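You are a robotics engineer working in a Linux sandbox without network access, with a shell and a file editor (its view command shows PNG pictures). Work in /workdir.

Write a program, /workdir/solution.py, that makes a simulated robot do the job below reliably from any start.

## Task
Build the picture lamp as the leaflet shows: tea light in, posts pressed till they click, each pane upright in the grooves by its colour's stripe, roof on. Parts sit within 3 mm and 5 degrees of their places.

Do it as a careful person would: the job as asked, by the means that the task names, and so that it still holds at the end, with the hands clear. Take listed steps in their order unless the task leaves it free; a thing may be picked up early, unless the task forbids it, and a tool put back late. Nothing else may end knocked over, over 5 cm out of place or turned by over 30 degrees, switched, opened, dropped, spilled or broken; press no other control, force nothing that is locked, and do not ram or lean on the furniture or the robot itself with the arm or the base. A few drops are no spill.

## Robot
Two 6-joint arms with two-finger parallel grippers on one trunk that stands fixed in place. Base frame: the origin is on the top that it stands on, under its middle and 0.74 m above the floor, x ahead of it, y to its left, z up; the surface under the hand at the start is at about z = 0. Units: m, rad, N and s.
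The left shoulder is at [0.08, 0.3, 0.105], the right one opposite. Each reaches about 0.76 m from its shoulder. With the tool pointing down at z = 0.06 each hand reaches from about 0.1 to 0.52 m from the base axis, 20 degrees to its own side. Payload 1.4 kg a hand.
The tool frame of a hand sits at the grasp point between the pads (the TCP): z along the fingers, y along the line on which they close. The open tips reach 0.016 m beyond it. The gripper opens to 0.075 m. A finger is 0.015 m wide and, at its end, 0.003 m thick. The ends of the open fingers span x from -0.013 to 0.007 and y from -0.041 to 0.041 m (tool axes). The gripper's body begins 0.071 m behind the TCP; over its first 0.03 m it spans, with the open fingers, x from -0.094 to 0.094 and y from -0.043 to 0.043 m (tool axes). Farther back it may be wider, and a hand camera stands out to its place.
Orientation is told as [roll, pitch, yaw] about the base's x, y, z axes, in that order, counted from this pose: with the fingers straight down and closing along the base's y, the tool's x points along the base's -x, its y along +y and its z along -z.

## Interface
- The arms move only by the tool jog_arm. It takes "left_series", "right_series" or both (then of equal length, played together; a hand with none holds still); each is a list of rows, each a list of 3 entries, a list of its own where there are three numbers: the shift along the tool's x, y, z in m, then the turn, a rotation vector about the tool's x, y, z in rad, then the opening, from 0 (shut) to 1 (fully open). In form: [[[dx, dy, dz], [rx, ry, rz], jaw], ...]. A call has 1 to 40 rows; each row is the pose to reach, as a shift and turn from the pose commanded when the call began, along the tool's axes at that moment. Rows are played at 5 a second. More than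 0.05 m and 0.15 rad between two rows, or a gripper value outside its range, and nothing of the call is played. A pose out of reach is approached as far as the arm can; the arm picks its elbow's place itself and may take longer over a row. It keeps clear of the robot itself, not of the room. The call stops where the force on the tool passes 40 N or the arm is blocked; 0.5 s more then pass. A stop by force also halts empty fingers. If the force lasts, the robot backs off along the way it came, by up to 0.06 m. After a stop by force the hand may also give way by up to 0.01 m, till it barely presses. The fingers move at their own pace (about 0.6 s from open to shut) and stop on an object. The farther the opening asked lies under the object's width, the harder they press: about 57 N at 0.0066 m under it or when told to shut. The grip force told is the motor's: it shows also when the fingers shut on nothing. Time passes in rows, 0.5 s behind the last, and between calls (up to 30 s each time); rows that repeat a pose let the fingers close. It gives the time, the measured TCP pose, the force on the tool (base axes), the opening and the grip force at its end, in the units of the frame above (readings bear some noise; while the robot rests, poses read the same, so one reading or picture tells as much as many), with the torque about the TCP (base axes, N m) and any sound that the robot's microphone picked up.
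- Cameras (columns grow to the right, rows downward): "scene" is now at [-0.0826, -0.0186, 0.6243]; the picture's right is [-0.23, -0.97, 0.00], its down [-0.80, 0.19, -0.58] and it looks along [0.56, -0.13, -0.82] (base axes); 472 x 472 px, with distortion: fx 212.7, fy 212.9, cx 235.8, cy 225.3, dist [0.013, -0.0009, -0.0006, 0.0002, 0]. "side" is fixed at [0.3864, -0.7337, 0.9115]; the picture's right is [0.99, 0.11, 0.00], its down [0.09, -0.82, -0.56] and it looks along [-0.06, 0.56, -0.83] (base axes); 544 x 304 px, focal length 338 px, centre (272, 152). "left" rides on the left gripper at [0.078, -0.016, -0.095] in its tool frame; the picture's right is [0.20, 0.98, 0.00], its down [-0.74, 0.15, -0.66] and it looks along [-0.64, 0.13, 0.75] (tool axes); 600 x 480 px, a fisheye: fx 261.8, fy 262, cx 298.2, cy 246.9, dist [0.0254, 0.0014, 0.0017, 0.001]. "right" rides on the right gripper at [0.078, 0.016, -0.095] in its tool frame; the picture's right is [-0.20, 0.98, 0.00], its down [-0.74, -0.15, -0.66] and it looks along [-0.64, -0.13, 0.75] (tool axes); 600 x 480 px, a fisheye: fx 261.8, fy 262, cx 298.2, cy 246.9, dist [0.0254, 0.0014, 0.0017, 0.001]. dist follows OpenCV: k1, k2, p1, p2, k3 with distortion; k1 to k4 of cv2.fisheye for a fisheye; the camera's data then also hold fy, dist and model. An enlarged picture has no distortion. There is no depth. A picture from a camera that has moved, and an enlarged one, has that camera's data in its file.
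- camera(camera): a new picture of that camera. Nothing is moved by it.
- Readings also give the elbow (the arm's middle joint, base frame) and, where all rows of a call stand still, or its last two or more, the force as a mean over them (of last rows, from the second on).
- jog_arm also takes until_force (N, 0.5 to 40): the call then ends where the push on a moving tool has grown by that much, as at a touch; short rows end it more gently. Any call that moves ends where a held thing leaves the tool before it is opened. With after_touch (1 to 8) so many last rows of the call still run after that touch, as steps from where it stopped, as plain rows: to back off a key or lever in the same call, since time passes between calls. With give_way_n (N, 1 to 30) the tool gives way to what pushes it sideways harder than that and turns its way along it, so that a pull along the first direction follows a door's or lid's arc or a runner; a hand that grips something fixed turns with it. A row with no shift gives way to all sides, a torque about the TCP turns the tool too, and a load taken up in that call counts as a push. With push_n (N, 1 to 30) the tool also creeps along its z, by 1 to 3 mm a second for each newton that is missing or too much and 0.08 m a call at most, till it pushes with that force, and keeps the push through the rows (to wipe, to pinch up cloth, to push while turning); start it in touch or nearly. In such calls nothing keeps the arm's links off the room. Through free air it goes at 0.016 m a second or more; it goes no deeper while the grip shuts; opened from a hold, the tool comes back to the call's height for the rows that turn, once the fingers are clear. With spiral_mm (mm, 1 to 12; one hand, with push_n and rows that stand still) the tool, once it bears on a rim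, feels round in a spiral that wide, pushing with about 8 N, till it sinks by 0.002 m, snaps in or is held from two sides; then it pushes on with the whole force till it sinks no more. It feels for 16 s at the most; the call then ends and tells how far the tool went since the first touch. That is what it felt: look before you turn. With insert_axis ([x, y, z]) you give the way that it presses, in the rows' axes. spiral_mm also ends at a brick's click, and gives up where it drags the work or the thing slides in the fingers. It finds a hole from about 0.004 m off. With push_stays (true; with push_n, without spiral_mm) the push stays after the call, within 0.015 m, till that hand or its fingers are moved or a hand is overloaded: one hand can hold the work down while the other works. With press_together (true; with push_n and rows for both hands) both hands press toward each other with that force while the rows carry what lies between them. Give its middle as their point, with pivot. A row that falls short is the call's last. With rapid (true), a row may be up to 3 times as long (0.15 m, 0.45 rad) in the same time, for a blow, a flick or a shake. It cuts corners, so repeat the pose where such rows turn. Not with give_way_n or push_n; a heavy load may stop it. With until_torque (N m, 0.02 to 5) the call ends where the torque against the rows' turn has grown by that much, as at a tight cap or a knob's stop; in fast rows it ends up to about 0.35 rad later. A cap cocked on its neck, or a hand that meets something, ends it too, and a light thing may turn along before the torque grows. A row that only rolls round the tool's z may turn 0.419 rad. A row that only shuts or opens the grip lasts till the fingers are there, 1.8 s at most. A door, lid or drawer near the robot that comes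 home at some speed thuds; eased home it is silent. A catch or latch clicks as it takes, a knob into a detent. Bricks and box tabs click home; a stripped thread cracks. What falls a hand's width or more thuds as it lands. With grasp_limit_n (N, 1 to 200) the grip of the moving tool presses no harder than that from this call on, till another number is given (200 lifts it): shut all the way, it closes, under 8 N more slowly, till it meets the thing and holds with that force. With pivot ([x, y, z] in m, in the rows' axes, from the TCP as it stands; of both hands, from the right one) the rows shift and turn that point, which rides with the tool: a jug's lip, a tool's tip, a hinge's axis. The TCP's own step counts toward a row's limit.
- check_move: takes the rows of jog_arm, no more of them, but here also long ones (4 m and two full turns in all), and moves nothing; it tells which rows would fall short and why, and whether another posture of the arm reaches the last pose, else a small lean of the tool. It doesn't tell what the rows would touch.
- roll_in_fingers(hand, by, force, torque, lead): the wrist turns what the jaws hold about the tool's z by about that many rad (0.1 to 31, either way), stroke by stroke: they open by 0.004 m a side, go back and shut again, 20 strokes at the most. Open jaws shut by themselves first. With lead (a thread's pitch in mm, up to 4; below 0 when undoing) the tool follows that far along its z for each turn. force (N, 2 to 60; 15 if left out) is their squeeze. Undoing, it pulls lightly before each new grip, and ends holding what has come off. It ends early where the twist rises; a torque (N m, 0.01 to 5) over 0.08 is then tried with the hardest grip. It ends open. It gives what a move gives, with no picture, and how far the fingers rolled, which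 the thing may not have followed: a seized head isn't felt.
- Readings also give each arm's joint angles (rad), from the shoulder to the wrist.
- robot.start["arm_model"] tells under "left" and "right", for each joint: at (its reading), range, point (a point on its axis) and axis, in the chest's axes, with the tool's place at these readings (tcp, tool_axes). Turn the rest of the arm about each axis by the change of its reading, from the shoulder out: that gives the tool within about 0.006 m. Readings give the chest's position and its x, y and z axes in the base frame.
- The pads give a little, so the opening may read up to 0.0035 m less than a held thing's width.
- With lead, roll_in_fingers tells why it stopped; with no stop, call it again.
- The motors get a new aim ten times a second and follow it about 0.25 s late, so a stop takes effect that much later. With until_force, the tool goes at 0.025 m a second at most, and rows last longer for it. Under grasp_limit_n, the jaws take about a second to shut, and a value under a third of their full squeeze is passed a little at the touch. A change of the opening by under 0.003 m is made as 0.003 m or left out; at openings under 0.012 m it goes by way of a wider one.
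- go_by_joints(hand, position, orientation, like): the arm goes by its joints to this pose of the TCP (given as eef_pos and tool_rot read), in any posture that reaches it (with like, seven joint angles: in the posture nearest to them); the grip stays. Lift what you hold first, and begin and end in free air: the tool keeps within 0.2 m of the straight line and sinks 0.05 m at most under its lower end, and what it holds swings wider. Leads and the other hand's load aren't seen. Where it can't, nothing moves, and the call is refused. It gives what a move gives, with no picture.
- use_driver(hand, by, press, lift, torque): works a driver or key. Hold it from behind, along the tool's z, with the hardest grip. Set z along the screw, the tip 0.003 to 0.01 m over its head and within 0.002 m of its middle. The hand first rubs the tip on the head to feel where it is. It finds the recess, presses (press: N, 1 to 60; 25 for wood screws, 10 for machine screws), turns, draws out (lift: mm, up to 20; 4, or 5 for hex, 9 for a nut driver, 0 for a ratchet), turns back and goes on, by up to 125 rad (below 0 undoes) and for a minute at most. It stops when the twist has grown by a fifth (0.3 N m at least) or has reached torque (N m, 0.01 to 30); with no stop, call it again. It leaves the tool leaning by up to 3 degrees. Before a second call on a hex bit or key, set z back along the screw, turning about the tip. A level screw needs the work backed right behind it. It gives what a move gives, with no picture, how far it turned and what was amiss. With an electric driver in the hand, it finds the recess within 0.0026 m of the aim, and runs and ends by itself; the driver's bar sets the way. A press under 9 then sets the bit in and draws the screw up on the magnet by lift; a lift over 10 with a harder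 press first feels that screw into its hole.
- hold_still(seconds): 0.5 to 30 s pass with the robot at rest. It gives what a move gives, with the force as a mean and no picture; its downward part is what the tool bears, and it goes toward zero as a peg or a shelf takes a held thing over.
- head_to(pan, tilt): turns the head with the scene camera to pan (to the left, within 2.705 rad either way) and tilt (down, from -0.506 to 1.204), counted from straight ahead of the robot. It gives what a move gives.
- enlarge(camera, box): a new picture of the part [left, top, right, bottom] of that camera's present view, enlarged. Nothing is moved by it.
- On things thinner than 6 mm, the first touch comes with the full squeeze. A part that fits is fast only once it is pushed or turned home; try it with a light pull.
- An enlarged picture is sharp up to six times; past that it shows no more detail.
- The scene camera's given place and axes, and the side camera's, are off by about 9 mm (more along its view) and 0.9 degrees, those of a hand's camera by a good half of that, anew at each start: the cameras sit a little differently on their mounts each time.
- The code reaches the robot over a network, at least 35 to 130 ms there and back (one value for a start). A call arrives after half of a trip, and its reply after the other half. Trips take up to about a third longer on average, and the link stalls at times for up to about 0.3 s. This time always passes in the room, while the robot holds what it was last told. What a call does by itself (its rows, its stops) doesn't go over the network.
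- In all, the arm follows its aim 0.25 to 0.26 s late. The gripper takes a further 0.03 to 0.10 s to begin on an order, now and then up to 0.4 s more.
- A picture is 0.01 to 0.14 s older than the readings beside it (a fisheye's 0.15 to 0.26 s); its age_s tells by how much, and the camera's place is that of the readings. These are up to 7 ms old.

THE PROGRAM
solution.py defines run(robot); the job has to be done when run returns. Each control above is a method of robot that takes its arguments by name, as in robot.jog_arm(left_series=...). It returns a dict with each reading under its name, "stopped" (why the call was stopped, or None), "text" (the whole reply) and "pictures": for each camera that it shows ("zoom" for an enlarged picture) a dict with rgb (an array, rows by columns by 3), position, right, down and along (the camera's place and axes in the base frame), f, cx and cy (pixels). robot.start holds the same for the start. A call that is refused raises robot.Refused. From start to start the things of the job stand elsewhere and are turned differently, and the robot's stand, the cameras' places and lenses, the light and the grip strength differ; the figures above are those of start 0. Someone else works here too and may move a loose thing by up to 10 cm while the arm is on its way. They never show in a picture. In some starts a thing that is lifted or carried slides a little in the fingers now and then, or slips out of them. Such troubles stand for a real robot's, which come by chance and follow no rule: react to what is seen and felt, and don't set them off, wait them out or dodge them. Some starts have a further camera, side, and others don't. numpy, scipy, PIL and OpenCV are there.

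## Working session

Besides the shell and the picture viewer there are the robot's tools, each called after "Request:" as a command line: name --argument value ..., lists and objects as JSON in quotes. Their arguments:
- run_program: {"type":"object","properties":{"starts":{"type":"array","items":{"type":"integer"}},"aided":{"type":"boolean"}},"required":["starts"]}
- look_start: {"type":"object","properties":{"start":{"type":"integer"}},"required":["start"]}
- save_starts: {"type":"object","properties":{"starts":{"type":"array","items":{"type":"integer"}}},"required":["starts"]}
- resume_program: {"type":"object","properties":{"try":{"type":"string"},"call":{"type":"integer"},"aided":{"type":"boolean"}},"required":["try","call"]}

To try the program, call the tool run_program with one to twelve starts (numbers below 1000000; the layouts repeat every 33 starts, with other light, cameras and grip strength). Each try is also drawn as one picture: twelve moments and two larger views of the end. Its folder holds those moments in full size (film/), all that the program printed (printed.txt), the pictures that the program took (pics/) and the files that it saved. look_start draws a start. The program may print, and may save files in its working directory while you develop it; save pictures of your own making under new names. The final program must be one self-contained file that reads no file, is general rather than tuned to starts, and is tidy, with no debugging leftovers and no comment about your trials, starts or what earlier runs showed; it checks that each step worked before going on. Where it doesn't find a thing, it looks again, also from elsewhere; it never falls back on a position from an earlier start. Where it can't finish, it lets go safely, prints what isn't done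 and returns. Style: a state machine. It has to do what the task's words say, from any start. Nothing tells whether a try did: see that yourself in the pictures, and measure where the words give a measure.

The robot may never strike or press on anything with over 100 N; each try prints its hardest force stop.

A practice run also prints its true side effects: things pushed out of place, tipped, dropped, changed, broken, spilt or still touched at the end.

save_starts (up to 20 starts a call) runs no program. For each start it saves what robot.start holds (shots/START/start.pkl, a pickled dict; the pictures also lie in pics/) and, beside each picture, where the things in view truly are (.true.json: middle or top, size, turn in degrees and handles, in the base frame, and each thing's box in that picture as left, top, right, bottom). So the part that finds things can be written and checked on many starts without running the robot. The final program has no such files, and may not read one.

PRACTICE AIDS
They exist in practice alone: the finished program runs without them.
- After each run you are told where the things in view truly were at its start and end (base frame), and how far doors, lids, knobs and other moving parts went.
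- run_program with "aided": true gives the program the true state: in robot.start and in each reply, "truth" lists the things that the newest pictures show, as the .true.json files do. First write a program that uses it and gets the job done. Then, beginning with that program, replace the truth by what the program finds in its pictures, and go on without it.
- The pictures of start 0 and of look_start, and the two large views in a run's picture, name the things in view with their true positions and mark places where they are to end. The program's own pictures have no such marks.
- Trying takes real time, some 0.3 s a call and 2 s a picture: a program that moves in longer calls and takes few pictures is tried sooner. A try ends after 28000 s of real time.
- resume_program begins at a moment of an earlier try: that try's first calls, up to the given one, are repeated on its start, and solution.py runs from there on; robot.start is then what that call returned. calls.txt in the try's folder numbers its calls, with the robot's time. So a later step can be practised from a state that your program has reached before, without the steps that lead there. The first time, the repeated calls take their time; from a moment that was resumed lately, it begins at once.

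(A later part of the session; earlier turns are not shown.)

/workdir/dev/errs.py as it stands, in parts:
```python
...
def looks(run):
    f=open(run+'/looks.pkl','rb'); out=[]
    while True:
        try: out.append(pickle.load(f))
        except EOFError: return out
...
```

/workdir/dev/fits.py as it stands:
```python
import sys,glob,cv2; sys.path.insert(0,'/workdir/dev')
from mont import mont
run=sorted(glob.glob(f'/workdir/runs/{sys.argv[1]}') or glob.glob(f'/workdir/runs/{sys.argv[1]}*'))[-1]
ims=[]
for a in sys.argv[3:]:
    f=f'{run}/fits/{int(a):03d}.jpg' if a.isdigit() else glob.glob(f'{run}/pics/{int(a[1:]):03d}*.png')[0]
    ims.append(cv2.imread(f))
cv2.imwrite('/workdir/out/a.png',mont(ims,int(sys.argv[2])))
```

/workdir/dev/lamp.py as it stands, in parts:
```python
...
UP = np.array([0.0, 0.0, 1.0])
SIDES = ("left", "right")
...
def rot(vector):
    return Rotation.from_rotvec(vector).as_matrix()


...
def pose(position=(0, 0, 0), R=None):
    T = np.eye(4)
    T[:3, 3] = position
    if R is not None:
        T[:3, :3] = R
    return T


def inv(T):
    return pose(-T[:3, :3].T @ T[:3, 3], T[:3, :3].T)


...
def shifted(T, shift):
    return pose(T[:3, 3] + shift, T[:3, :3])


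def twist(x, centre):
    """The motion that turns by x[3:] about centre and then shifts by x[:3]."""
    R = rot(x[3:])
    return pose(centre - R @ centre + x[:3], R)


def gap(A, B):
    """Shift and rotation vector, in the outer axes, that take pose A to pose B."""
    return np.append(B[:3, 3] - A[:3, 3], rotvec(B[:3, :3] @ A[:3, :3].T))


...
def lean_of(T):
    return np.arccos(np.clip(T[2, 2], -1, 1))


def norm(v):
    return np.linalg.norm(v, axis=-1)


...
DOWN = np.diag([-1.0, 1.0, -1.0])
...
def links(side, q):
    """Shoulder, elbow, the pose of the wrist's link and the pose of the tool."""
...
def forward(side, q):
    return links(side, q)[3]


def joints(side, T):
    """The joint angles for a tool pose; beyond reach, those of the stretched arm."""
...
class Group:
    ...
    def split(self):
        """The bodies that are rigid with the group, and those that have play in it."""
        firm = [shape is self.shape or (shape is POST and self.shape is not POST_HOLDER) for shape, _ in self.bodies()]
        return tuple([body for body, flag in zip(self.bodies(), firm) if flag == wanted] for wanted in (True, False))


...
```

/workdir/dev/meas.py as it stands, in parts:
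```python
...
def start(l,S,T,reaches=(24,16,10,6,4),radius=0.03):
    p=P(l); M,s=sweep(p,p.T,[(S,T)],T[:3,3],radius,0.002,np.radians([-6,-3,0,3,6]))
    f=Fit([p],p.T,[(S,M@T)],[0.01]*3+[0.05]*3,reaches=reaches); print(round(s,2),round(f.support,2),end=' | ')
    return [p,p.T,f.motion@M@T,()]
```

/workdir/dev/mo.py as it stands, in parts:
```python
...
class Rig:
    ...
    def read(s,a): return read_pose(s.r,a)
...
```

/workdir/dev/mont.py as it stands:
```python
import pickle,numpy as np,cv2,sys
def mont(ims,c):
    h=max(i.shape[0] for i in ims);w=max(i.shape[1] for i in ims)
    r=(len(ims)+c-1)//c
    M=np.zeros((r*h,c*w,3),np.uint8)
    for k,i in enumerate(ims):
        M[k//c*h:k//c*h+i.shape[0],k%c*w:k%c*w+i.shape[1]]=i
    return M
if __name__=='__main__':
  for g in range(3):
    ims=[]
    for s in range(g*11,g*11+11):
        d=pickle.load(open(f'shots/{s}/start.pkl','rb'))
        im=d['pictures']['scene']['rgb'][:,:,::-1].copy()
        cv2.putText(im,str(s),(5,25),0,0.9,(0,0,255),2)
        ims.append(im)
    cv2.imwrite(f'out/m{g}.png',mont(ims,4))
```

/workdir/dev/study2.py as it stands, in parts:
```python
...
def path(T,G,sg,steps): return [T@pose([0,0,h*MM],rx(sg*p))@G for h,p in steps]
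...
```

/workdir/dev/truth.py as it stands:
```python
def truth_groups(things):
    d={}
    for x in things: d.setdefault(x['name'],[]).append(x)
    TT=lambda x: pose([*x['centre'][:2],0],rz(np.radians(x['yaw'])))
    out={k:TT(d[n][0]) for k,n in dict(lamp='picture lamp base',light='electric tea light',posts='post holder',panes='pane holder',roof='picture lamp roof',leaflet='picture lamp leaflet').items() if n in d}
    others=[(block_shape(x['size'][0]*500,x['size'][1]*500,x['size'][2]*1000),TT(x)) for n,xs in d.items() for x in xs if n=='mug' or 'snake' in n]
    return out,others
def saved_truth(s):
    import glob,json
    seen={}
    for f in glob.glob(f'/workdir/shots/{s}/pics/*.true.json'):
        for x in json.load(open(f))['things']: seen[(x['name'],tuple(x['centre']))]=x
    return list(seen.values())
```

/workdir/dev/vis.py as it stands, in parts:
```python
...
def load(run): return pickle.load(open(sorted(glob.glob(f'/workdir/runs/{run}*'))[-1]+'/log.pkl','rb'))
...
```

```bash
cd /workdir && cat > /tmp/a.py <<'E'
import sys; sys.path.insert(0,'/workdir/dev')
from vis import *
np.set_printoptions(precision=1)
F={'16r':[-0.9,1.4,-0.2,1.1,-0.2,-3.5],'26l':[-0.6,-0.7,0.7,-0.5,-1.7,-3.3],'26r':[-1.3,1.4,-0.6,3.8,1.4,-0.4],'16l':[.5,1.3,-1.1,2.5,.3,.3],'22r':[.4,-.3,.4,.6,1.1,-1.2],'9l':[.5,.7,-.3,1.6,-.8,2.1],'32l':[-.6,.4,-.2,.5,-2,1.1],'2l':[0,-6.5,8.6,-10.5,.9,-4.3]}
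for k,o in F.items():
    side='left' if k[-1]=='l' else 'right'; S=pickle.load(open(f'/workdir/shots/{k[:-1]}/start.pkl','rb'))
    T=pose(S[side+'_eef_pos'],Rotation.from_euler('xyz',S[side+'_tool_rot']).as_matrix()@DOWN); q=joints(side,T)
    g=gap(T,forward(side,q+np.radians(o))); print(k,np.round(q,2).tolist(),g[:3]*1e3,np.degrees(g[3:]))
E
python3 /tmp/a.py; grep "  kf\|  fit" runs/023_start2/trace.txt | cut -c1-170 | head -24
```

```text
16r [0.0, 0.44, 1.27, 1.43, -0.0, 0.01] [-3.3 -7.4 -6.2] [0.3 2.3 2.6]
26l [-0.01, 0.43, 1.27, 1.44, 0.0, -0.01] [-0.8 -1.1  0.9] [ 1.7 -0.6  2.7]
26r [0.0, 0.43, 1.27, 1.43, -0.0, 0.01] [-13.1 -11.8  -2.1] [-1.4  4.6 -0.9]
16l [-0.0, 0.44, 1.27, 1.44, 0.0, -0.01] [-5.8  2.3 -1.2] [-0.3  2.7  0.2]
22r [0.0, 0.43, 1.27, 1.43, -0.0, 0.01] [-4.1 -1.8  0.7] [-1.1  0.7  1.6]
9l [-0.01, 0.43, 1.27, 1.43, 0.0, -0.01] [-5.2  6.9 -1.5] [ 0.8  2.  -1.6]
32l [-0.0, 0.44, 1.27, 1.44, 0.0, -0.01] [-1.1  3.1 -1. ] [ 2.   0.7 -1.7]
2l [-0.0, 0.44, 1.26, 1.45, 0.01, -0.01] [ 8.7 -5.9 -1.9] [-1.2 -8.3  4.2]
    0 c001    fit 1 sup 0.94/153 [  0.4   0.5   0.0 | -0.1 -0.0  0.1] sd [0.3 0.5 0.3] [0.95, 0.93]
    5 c003    fit 2 sup 0.93/162 [  0.0  -0.4   1.6 | -0.0 -0.1 -0.0] sd [0.2 0.5 0.2] [0.87, 0.99]
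   16 c006    fit 3 sup 1.00/394 [  0.9  -0.2   3.8 |  3.3  9.1  0.0] sd [0.1 0.1 0.2] 
   16 c006    fit 4 sup 1.00/394 [ -0.0  -0.0   0.0 |  0.0  0.1 -0.0] sd [0.1 0.1 0.2] 
   16 c006    kf left base chi 28.4 off [ 0.5 -0.7 -0.6 -6.7  1.  -3.3] slop [ -0.8   0.0  -1.9 | -0.1 -0.6  0.0] at [421.8 321.4] 163.8
   22 c008    fit 5 sup 0.85/136 [ -1.8  -0.6   0.7 | -0.2  0.8 -0.5] sd [0.3 0.1 1. ] 
   22 c008    fit 6 sup 0.85/136 [ -0.0  -0.0   0.1 |  0.0  0.2 -0.1] sd [0.3 0.1 1. ] 
   22 c008    kf left tea light chi 5.2 off [ 0.6 -1.  -0.1 -6.9  1.  -3. ] slop [ -0.9   0.2  -0.4 |  0.1 -0.4  0.0] at [164.5 267.1] 174.9
   25 c011    fit 7 sup 0.93/274 [  1.5   0.5   2.9 | -0.9  0.7  0.0] sd [0.  0.1 0.2] 
   25 c011    kf left tea light chi 8.4 off [ 0.5 -0.6 -0.4 -7.5  0.6 -3.5] slop [ -1.3   0.1  -1.4 |  0.4 -0.5  0.0] at [169.1 268.6] 175.0
   30 c014    fit 8 sup 0.86/113 [  0.7   1.3  -1.0 | -0.0 -0.4  0.0] sd [0.2 0.2 0.5] 
   30 c014    kf left tea light chi 2.9 off [ 0.4 -0.7 -0.3 -7.5  0.6 -3.5] slop [ -1.4  -0.6  -0.3 |  0.3 -0.4  0.0] at [168.7 269.1] 174.9
   38 c017    fit 9 sup 0.99/335 [ -0.6  -0.7   2.6 |  0.4 -0.0  0.1] sd [0.1 0.1 0.1] 
   38 c018    fit 10 sup 0.99/356 [  0.0   0.0   0.1 | -0.0  0.0  0.0] sd [0.  0.  0.1] 
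   38 c018    kf left base chi 4.4 off [ 0.4 -0.5 -0.4 -7.6  0.7 -3.7] slop [  1.8  -0.6  -1.5 | -0.1 -0.1 -0.0] at [421.8 321.2] 164.1
   38 c018    fit 11 sup 0.57/204 [ -0.3   0.1  -0.0 |  0.0  0.0  0.0] sd [0.1 0.1 0.3] 
   42 c021    fit 12 sup 0.97/333 [  2.3  -1.4  -0.2 |  0.0  0.1 -0.2] sd [0.  0.  0.1] 
   42 c021    kf left base chi 8.7 off [ 0.3 -0.6 -0.1 -7.7  0.7 -3.8] slop [  0.1   0.4  -0.9 | -0.1 -0.2  0.1] at [421.8 320.5] 164.1
   42 c021    fit 13 sup 0.70/204 [ -0.4   0.1  -0.0 |  0.1  0.1 -0.0] sd [0.1 0.1 0.3] 
   44 c024    fit 14 sup 0.97/332 [ -0.4  -0.1  -0.4 | -0.0  0.1 -0.0] sd [0.  0.  0.1] 
   44 c024    kf left base chi 1.2 off [ 0.3 -0.6 -0.1 -7.7  0.7 -3.8] slop [  0.3   0.5  -0.6 | -0.1 -0.2  0.1] at [421.7 320.6] 164.1
   44 c024    fit 15 sup 0.62/206 [ -0.3   0.1  -0.0 |  0.0  0.1  0.0] sd [0.1 0.1 0.3] 
   45 c027    fit 16 sup 0.98/327 [ -0.1  -0.3  -0.2 | -0.0  0.0 -0.0] sd [0.  0.  0.1] 
   45 c027    kf left base chi 0.7 off [ 0.3 -0.6 -0.1 -7.7  0.7 -3.8] slop [  0.3   0.7  -0.5 | -0.1 -0.2  0.1] at [421.7 320.5] 164.1
```

```bash
cd /workdir && cat > /tmp/a.py <<'E'
import sys; sys.path.insert(0,'/workdir/dev')
from vis import *
exec(open('/workdir/dev/truth.py').read())
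np.set_printoptions(precision=1)
g,_=truth_groups(saved_truth(2)); f=open('/workdir/runs/023_start2/looks.pkl','rb')
for i in range(8):
    s,n,q,seen,a,ld=pickle.load(f); G=g['lamp' if n=='base' else 'light']; T=forward(s,q)
    up=inv(T[:3,:3] if 0 else T)[:3,:3]@UP   # believed up in tool frame
    true_up=seen[:3,2]
    tilt=np.cross(true_up,up)
    Tj=forward(s,q+np.radians([0,-6.5,8.6,-10.5,.9,-4.3])); Tt=T@pose([-.005,-.0012,.004],rot(np.radians([-6.8,-4.2,-6.7])))
    print(n,np.degrees(q),'tilt(tool)',np.degrees(tilt),'(world)',np.degrees(T[:3,:3]@tilt),'| joints',((Tj@seen)[:3,3]-G[:3,3])*1e3,np.degrees(lean_of(Tj@seen)).round(1),'tool',((Tt@seen)[:3,3]-G[:3,3])*1e3,np.degrees(lean_of(Tt@seen)).round(1))
E
python3 /tmp/a.py
```

```text
base [-14.   21.9  81.1  82.8 -17.3  60.2] tilt(tool) [-7.5 -5.5 -2.8] (world) [-3.3 -9.1 -0. ] | joints [ 4.7  0.5 -4.6] 0.1 tool [ 4.9  3.1 -3.9] 0.8
tea light [  0.1 -19.3 126.3  87.8   3.8 -10.1] tilt(tool) [ 2.  -8.6  0.7] (world) [-0.5 -8.9  0. ] | joints [  0.3  -7.9 -24.4] 0.8 tool [-12.9  14.2   4.1] 11.1
tea light [ -2.1  -3.1 129.5  81.4   4.2 -12.1] tilt(tool) [ 0.9 -8.8  0.2] (world) [ 0.7 -8.9  0. ] | joints [ -5.   -6.4 -13.9] 0.9 tool [-5.6  8.9 12.9] 10.8
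tea light [ -1.8   0.4 136.   72.2   5.2 -11.8] tilt(tool) [ 0.8 -8.2  0.3] (world) [ 0.7 -8.3  0. ] | joints [ -6.2  -4.7 -12.4] 0.4 tool [-1.4  4.6 11.2] 10.6
base [ -9.1  29.3  79.4  85.8 -14.6  69.5] tilt(tool) [-8.4 -3.6 -2.2] (world) [-1.9 -9.2  0. ] | joints [-0.3 -0.1  0.6] 0.0 tool [-2.2 -0.6  0.8] 0.3
base [ -9.4  29.2  86.4  79.1 -14.6  69.6] tilt(tool) [-8.5 -3.6 -2.3] (world) [-2.  -9.3 -0. ] | joints [ 0.7 -1.1  0.4] 0.1 tool [-0.1 -1.6  0.6] 0.4
base [ -9.5  29.9  87.   77.6 -14.6  69.6] tilt(tool) [-8.5 -3.6 -2.3] (world) [-2.  -9.3 -0. ] | joints [ 0.1 -1.1  0.4] 0.1 tool [-0.6 -1.6  0.1] 0.5
base [ -9.7  30.2  87.6  76.7 -14.6  69.6] tilt(tool) [-8.5 -3.6 -2.3] (world) [-2.  -9.3  0. ] | joints [-0.1 -1.3  0.5] 0.1 tool [-0.7 -1.8  0. ] 0.4
```

```bash
cd /workdir && cat > /tmp/a.py <<'E'
import sys; sys.path.insert(0,'/workdir/dev')
from vis import *
from scipy.optimize import least_squares
exec(open('/workdir/dev/truth.py').read())
np.set_printoptions(precision=1)
g,_=truth_groups(saved_truth(2)); f=open('/workdir/runs/023_start2/looks.pkl','rb')
L=[pickle.load(f) for i in range(8)]
def res(x,show=False):
    r=[]
    for s,n,q,seen,a,ld in L:
        G=g['lamp' if n=='base' else 'light']; T=forward(s,q+x[:6]); T=shifted(T,x[6:9]*K)@seen
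        e=gap(G,T) if n=='base' else np.append(T[:3,3]-G[:3,3],np.cross(UP,T[:3,2]))
        r.append(e/([.001]*3+[.005]*3))
        if show: print('  ',n,e[:3]*1e3,np.degrees(e[3:]))
    return np.concatenate(r+[x/.3])
K=0; res(np.zeros(9),True)
for K in (0,1):
    x=least_squares(res,np.zeros(9)).x; print(np.degrees(x[:6]),x[6:]*1e3); res(x,True)
E
python3 /tmp/a.py
```

```text
   base [-14.9  12.5   4. ] [ 3.   9.2 -4. ]
   tea light [-21.7  -0.9  10.3] [ 0.5  8.9 -0. ]
   tea light [-10.9  -0.4  19.1] [-0.7  8.9  0. ]
   tea light [-5.   0.7 16.9] [-0.7  8.3  0. ]
   base [-15.8   7.2   8. ] [ 1.6  9.3 -3.9]
   base [-9.1  4.5  6.2] [ 1.7  9.4 -4.1]
   base [-8.4  4.5  6. ] [ 1.7  9.4 -4.1]
   base [-7.7  4.1  5.9] [ 1.7  9.4 -4.1]
[ 0.2 -5.1  5.8 -8.2  0.7 -4.1] [0. 0. 0.]
   base [5.4 2.1 0.7] [0.3 0.9 0.2]
   tea light [  1.2  -6.8 -14.3] [ 0.2  1.7 -0. ]
   tea light [-0.4 -5.6 -5.1] [-0.4  1.7  0. ]
   tea light [ 0.1 -4.1 -4.6] [-0.2  1.1  0. ]
   base [1.4 1.3 5.4] [0.3 0.9 0.4]
   base [ 3.5 -0.   5. ] [0.3 1.  0.2]
   base [ 3.2 -0.1  4.9] [0.2 1.  0.2]
   base [ 3.2 -0.3  4.9] [0.2 1.  0.1]
[-0.2 -0.  -0.9 -7.7  0.7 -4.2] [-31.2   6.6  -0.2]
   base [ 2.7 -0.4 -0.7] [ 0.  -0.2 -0. ]
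   tea light [-1.  -0.7 -0.3] [ 0.2  0.6 -0. ]
   tea light [-0.2 -0.7  0.9] [-0.4  0.5  0. ]
   tea light [ 0.7  1.  -0.5] [-0.2 -0.   0. ]
   base [-2.1  1.5  0.6] [ 0.1 -0.3  0.1]
   base [0.3 0.  0.3] [ 0.1 -0.2 -0.1]
   base [-0.2 -0.1 -0.1] [ 0.  -0.2 -0.1]
   base [-0.3 -0.5 -0.3] [ 0.  -0.2 -0.1]
```

```bash
cd /workdir && cat > dev/errs.py <<'E'
import sys; sys.path.insert(0,'/workdir/dev')
from vis import *
exec(open('/workdir/dev/truth.py').read())
from scipy.optimize import least_squares
np.set_printoptions(precision=1)
def looks(run):
    f=open(run+'/looks.pkl','rb'); out=[]
    while True:
        try: out.append(pickle.load(f))
        except EOFError: return out
NM={'base':'lamp','post holder':'posts','pane holder':'panes','roof':'roof'}
for run in sorted(sum((glob.glob(f'/workdir/runs/{a}') for a in sys.argv[1:]),[])):
    if not os.path.exists(run+'/looks.pkl'): continue
    st=int(run.split('start')[1].split('_')[0]); g,_=truth_groups(saved_truth(st%33)); S=pickle.load(open(f'/workdir/shots/{st%33}/start.pkl','rb'))
    L=[l for l in looks(run) if l[1] in NM]
    for side in SIDES:
        D=[];last=None
        for s,n,q,seen,a,ld in L:
            if s==side and (last is None or norm(q-last)>0.1): D.append((q,g[NM[n]]@inv(seen),n)); last=q
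        if len(D)<8: continue
        q0=joints(side,pose(S[side+'_eef_pos'],Rotation.from_euler('xyz',S[side+'_tool_rot']).as_matrix()@DOWN))
        print(run[-12:],side,len(D),np.round(q0,2).tolist())
        names=sorted({n for _,_,n in D})
        for label,(k0,pc) in dict(plain=(0,1e-6),cancel=(1,1e-6),cancel_free=(1,.01)).items():
            prior=np.array([.03,.03,.03,.06,.06,.06]+[pc]*3+[.0003,.0003,.005]*len(names))
            def res(x):
                r=[]; c=x[6:9]-k0*(forward(side,q0+x[:6])-forward(side,q0))[:3,3]
                for q,T,n in D:
                    k=9+3*names.index(n); G=g[NM[n]]
                    T=twist(np.array([x[k],x[k+1],0,0,0,x[k+2]]),G[:3,3])@T
                    r.append(gap(shifted(forward(side,q+x[:6]),c),T)/([.001]*3+[.005]*3))
                return np.concatenate(r+[x/prior])
            x=least_squares(res,np.zeros(len(prior)),x_scale=prior).x; r=res(x)[:6*len(D)].reshape(-1,6)
            print('   %-11s'%label,'q',np.degrees(x[:6]),'c',x[6:9]*1e3,'rms',np.sqrt((r**2).mean(0))*([1]*3+[.286]*3))
E
python3 dev/errs.py '017_*' '020_start*6' '022_*' '023_*' | cut -c1-150
```

```text
/017_start16 right 19 [0.0, 0.44, 1.27, 1.43, -0.0, 0.01]
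   plain       q [-0.9  1.4 -0.2  1.1 -0.2 -3.6] c [ 0.  0. -0.] rms [1.8 1.8 2.  0.4 0.6 0.3]
   cancel      q [ 0.4 -0.2 -0.2  2.8  0.2 -2.7] c [-0.  0. -0.] rms [1.5 1.  2.4 0.5 0.6 0.3]
   cancel_free q [-0.9  0.8 -3.7  5.3 -0.2 -3.6] c [-5.2 -4.8 -4.2] rms [0.9 1.1 2.  0.4 0.6 0.3]
/017_start26 left 17 [-0.01, 0.43, 1.27, 1.44, 0.0, -0.01]
   plain       q [-0.6 -0.7  0.6 -0.5 -1.7 -3.3] c [-0.  0.  0.] rms [0.9 0.6 1.5 0.4 0.3 0.2]
   cancel      q [-0.7 -0.2  0.4 -0.7 -1.6 -3.3] c [0. 0. 0.] rms [0.8 0.5 1.4 0.4 0.3 0.2]
   cancel_free q [-0.7 -0.3  0.5 -0.7 -1.6 -3.3] c [-0.1 -0.1  0.3] rms [0.8 0.5 1.4 0.4 0.3 0.2]
/017_start26 right 18 [0.0, 0.43, 1.27, 1.43, -0.0, 0.01]
   plain       q [-1.4  1.1 -0.3  3.6  1.3 -0.6] c [0. 0. 0.] rms [2.6 2.1 2.2 0.6 0.5 0.5]
   cancel      q [ 0.9 -0.3 -0.7  5.6  1.7  0.3] c [-0. -0. -0.] rms [2.1 1.6 1.9 0.6 0.4 0.4]
   cancel_free q [ 0.4 -0.4 -0.3  5.2  1.6  0.1] c [-3.9 -1.7 -1.2] rms [1.8 1.5 1.7 0.6 0.4 0.4]
/020_start16 left 27 [-0.0, 0.44, 1.27, 1.44, 0.0, -0.01]
   plain       q [ 0.5  1.2 -1.1  2.5  0.3  0.3] c [ 0. -0.  0.] rms [1.6 4.  0.8 0.2 0.4 0.2]
   cancel      q [-0.2  1.1 -0.2  1.9  0.2  0.2] c [-0. -0. -0.] rms [1.7 3.9 1.  0.2 0.4 0.2]
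   cancel_free q [ 0.3  0.8 -0.5  2.5  0.3  0.3] c [-5.1 -0.4 -1. ] rms [1.6 3.8 1.2 0.2 0.4 0.2]
/020_start26 left 23 [-0.01, 0.43, 1.27, 1.44, 0.0, -0.01]
   plain       q [-0.3 -0.9  0.9 -0.6 -1.6 -3.5] c [-0.  0. -0.] rms [1.2 1.  0.8 0.5 0.6 0.2]
   cancel      q [-0.6 -0.4  0.2 -0.4 -1.6 -3.5] c [-0.  0.  0.] rms [1.4 1.1 0.6 0.5 0.6 0.2]
   cancel_free q [ 0.1 -0.5  0.3 -0.4 -1.6 -3.3] c [-2.6  2.3  0.5] rms [1.  0.9 0.5 0.5 0.6 0.2]
/022_start22 right 52 [0.0, 0.43, 1.27, 1.43, -0.0, 0.01]
   plain       q [ 0.4 -0.3  0.4  0.6  1.1 -1.2] c [0. 0. 0.] rms [1.2 1.3 1.2 0.2 0.2 0.3]
   cancel      q [ 0.8 -0.4  1.5 -0.5  1.1 -1.1] c [-0. -0.  0.] rms [0.9 1.5 1.2 0.2 0.2 0.2]
   cancel_free q [ 0.3  0.2  0.8 -0.1  1.1 -1.4] c [-4.2 -1.7  1.7] rms [1.1 1.2 1.2 0.2 0.2 0.3]
/022_start32 left 50 [-0.0, 0.44, 1.27, 1.44, 0.0, -0.01]
   plain       q [-0.6  0.4 -0.2  0.5 -2.   1.1] c [ 0. -0.  0.] rms [0.9 1.3 0.7 0.4 0.2 0.1]
   cancel      q [-0.6  0.1  1.  -0.2 -2.   1. ] c [-0.  0. -0.] rms [1.1 1.  0.7 0.4 0.3 0.1]
   cancel_free q [-0.2  0.   0.5  0.1 -2.   1.2] c [-2.5  1.2 -0.8] rms [1.  1.  0.6 0.4 0.2 0.1]
s/022_start9 left 51 [-0.01, 0.43, 1.27, 1.43, 0.0, -0.01]
   plain       q [ 0.5  0.7 -0.3  1.6 -0.8  2.1] c [ 0. -0.  0.] rms [1.2 0.6 0.5 0.1 0.2 0.2]
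   cancel      q [-0.7  0.1  1.2  1.  -1.3  1.4] c [-0.  0. -0.] rms [1.  0.5 0.8 0.2 0.2 0.2]
   cancel_free q [-0.1  0.5  1.   0.7 -1.   1.8] c [-1.8  4.  -1.3] rms [0.9 0.5 0.4 0.1 0.2 0.2]
/023_start26 left 16 [-0.01, 0.43, 1.27, 1.44, 0.0, -0.01]
   plain       q [-0.5 -0.3  0.2 -0.1 -1.4 -3.1] c [-0.  0.  0.] rms [1.1 0.7 1.7 0.4 0.4 0.1]
   cancel      q [-0.6  0.   0.9 -1.1 -1.3 -3. ] c [ 0. -0.  0.] rms [0.8 0.5 1.8 0.4 0.4 0.1]
   cancel_free q [-0.8  0.   1.  -1.2 -1.4 -3.1] c [ 1.1 -0.9  0. ] rms [0.6 0.5 1.8 0.4 0.4 0.1]
/023_start26 right 30 [0.0, 0.43, 1.27, 1.43, -0.0, 0.01]
   plain       q [-1.3  1.6 -0.9  4.   1.6 -0.3] c [0. 0. 0.] rms [2.6 2.5 2.4 0.5 0.2 0.3]
   cancel      q [ 0.8 -0.2  0.7  4.2  1.6  0. ] c [-0. -0. -0.] rms [1.3 1.6 1.2 0.5 0.2 0.2]
   cancel_free q [ 0.5 -0.2  0.7  4.3  1.6  0. ] c [-2.1 -0.9 -0. ] rms [1.3 1.6 1.2 0.5 0.2 0.2]
```

```bash
cd /workdir && cat > /tmp/a.py <<'E'
import sys; sys.path.insert(0,'/workdir/dev')
from vis import *
np.set_printoptions(precision=3)
for st in (0,2,26,16,9):
    S=pickle.load(open(f'/workdir/shots/{st}/start.pkl','rb'))
    for side in SIDES:
        T=pose(S[side+'_eef_pos'],Rotation.from_euler('xyz',S[side+'_tool_rot']).as_matrix()@DOWN); q=joints(side,T)
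        print(st,side,T[:3,3],q,S[side+'_joint angles'],S[side+'_elbow'],links(side,q)[1])
S=pickle.load(open(f'/workdir/shots/2/start.pkl','rb')); print(S['arm_model']['left'])
E
python3 /tmp/a.py; tail -5 runs/023_start2/calls.txt | cut -c1-300
```

```text
0 left [0.398 0.297 0.132] [-0.004  0.434  1.267  1.44   0.005 -0.01 ] [0.003, 0.435, 0.0, 1.267, 1.44, 1.566, 0.009] [0.1908, 0.299, 0.3451] [0.191 0.299 0.345]
0 right [ 0.173 -0.535  0.131] [-0.975  0.036  1.766  1.336  0.01  -0.971] [-0.976, 0.035, 0.0, 1.766, 1.335, 1.58, -0.97] [0.076, -0.3241, 0.3691] [ 0.076 -0.324  0.369]
2 left [0.398 0.297 0.133] [-0.004  0.435  1.262  1.446  0.005 -0.008] [0.003, 0.436, 0.0, 1.262, 1.447, 1.566, 0.007] [0.1909, 0.299, 0.3443] [0.191 0.299 0.344]
2 right [ 0.389 -0.22   0.131] [ 0.211  0.428  1.279  1.432 -0.004  0.206] [0.211, 0.428, 0.0, 1.279, 1.433, 1.566, 0.206] [0.187, -0.273, 0.3451] [ 0.187 -0.273  0.345]
26 left [0.398 0.297 0.132] [-0.006  0.432  1.27   1.436  0.005 -0.008] [0.005, 0.433, 0.0, 1.269, 1.436, 1.566, 0.007] [0.1909, 0.2991, 0.3451] [0.191 0.299 0.345]
26 right [ 0.4   -0.297  0.13 ] [ 0.005  0.435  1.271  1.428 -0.005  0.008] [0.003, 0.435, 0.0, 1.271, 1.428, 1.566, 0.009] [0.191, -0.2991, 0.3439] [ 0.191 -0.299  0.344]
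16 left [0.399 0.297 0.132] [-0.005  0.435  1.266  1.438  0.005 -0.008] [0.005, 0.435, 0.0, 1.265, 1.436, 1.566, 0.009] [0.191, 0.299, 0.3443] [0.191 0.299 0.344]
16 right [ 0.399 -0.298  0.131] [ 0.004  0.436  1.269  1.432 -0.003  0.009] [0.003, 0.435, 0.0, 1.271, 1.431, 1.567, 0.009] [0.1912, -0.299, 0.3449] [ 0.191 -0.299  0.344]
9 left [0.399 0.297 0.132] [-0.005  0.434  1.267  1.434  0.004 -0.008] [0.005, 0.435, 0.0, 1.265, 1.436, 1.567, 0.007] [0.191, 0.299, 0.345] [0.191 0.299 0.345]
9 right [ 0.212 -0.514  0.131] [-0.824  0.068  1.732  1.343  0.011 -0.821] [-0.824, 0.068, 0.0, 1.731, 1.344, 1.581, -0.82] [0.086, -0.328, 0.3681] [ 0.086 -0.328  0.368]
{'at': [0.00419, 0.43546, 0.0, 1.26117, 1.44635, 1.56573, 0.0075], 'range': [[-2.58309, 3.01942], [-1.53589, 2.05949], [0.0, 0.0], [0.03491, 3.05433], [-1.53589, 1.53589], [0.03491, 3.10669], [-2.05949, 2.05949]], 'point': [[0.06, 0.3, -0.0409], [0.08, 0.2999, 0.0], [0.08, 0.2999, 0.0], [0.1914, 0.2994, 0.2394], [0.442, 0.2984, 0.2682], [0.4814, 0.2983, 0.1941], [0.4418, 0.2982, 0.1589]], 'axis': [[0.0, 0.0, -1.0], [0.0041, 1.0, 0.0], [0.0, 0.0, 0.0], [0.0041, 1.0, 0.0], [0.0041, 1.0, 0.0], [1.0, -0.0041, -0.0014], [0.0014, 0.0051, 1.0]], 'slides': [False, False, False, False, False, False, False], 'tcp': [0.3976, 0.2974, 0.0279], 'tool_axes': [[-1.0, -0.0033, 0.0014], [-0.0033, 1.0, -0.0051], [-0.0014, -0.0051, -1.0]]}
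42 57.7 s jog_arm
43 60.0 s jog_arm
44 60.2 s camera
45 60.3 s enlarge
46 66.2 s jog_arm
```

```bash
cd /workdir && grep "  fit" runs/023_start26/trace.txt | tail -12 | cut -c1-150; python3 dev/fits.py 023_start16 1 21 && cp out/a.png out/b.png && N=$(ls runs/023_start26/fits/*.jpg | wc -l) && python3 dev/fits.py 023_start26 1 $((N-12)) $N && python3 -c "
import cv2,numpy as np
a=cv2.imread('/workdir/out/a.png');b=cv2.imread('/workdir/out/b.png');cv2.imwrite('/workdir/out/a.png',np.vstack([b,a]))"
```

```text
  320 c293    fit 176 sup 0.84/1343 [ -0.4   0.1  -0.1 |  0.0  0.0  0.1] sd [0.1 0.  0.1] [0.88, 0.88, 0.89, 0.87, 0.73]
  320 c293    fit 177 sup 0.80/197 [  0.1   0.0   0.0 | -0.4 -0.1 -0.3] sd [1.2 0.2 0.7] 
  324 c297    fit 178 sup 0.89/1421 [ -0.0  -0.8  -0.1 | -0.1  0.0 -0.1] sd [0.  0.  0.1] [0.96, 0.91, 0.93, 0.9, 0.81]
  324 c297    fit 179 sup 0.83/178 [  0.0   0.0   0.0 | -0.5 -0.1 -0.3] sd [1.2 0.2 0.7] 
  327 c300    fit 180 sup 0.90/1439 [ -0.0  -0.6   0.3 | -0.0 -0.0 -0.1] sd [0.  0.  0.1] [0.91, 0.93, 0.91, 0.87, 0.88]
  327 c300    fit 181 sup 0.76/96 [  0.0  -0.0   0.0 | -0.4 -0.0 -0.4] sd [2.2 0.4 0.9] 
  329 c303    fit 182 sup 0.91/1348 [ -0.6  -0.3  -0.1 | -0.0 -0.1 -0.1] sd [0.  0.  0.1] [0.9, 0.92, 0.93, 0.89, 0.91]
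  329 c303    fit 183 sup 0.87/46 [  0.0   0.2   0.0 | -0.0  0.1 -0.2] sd [5.7 1.1 0.8] 
  332 c306    fit 184 sup 0.94/1216 [ -1.1   0.1  -0.1 | -0.0 -0.1  0.1] sd [0. 0. 0.] [1.0, 0.94, 0.94, 0.9, 0.91]
  332 c306    fit 185 sup 1.00/23 [  0.0  -0.2   0.0 |  0.0  0.0 -0.0] sd [995.8 116.   57. ] 
  334 c309    fit 186 sup 0.92/1222 [ -1.1   0.6   0.1 |  0.0 -0.0  0.2] sd [0. 0. 0.] [0.99, 0.94, 0.94, 0.79, 0.86]
  334 c309    fit 187 sup 0.00/0 [  0.0   0.0   0.0 |  0.0  0.0  0.0] sd [1000. 1000. 1000.] 
```

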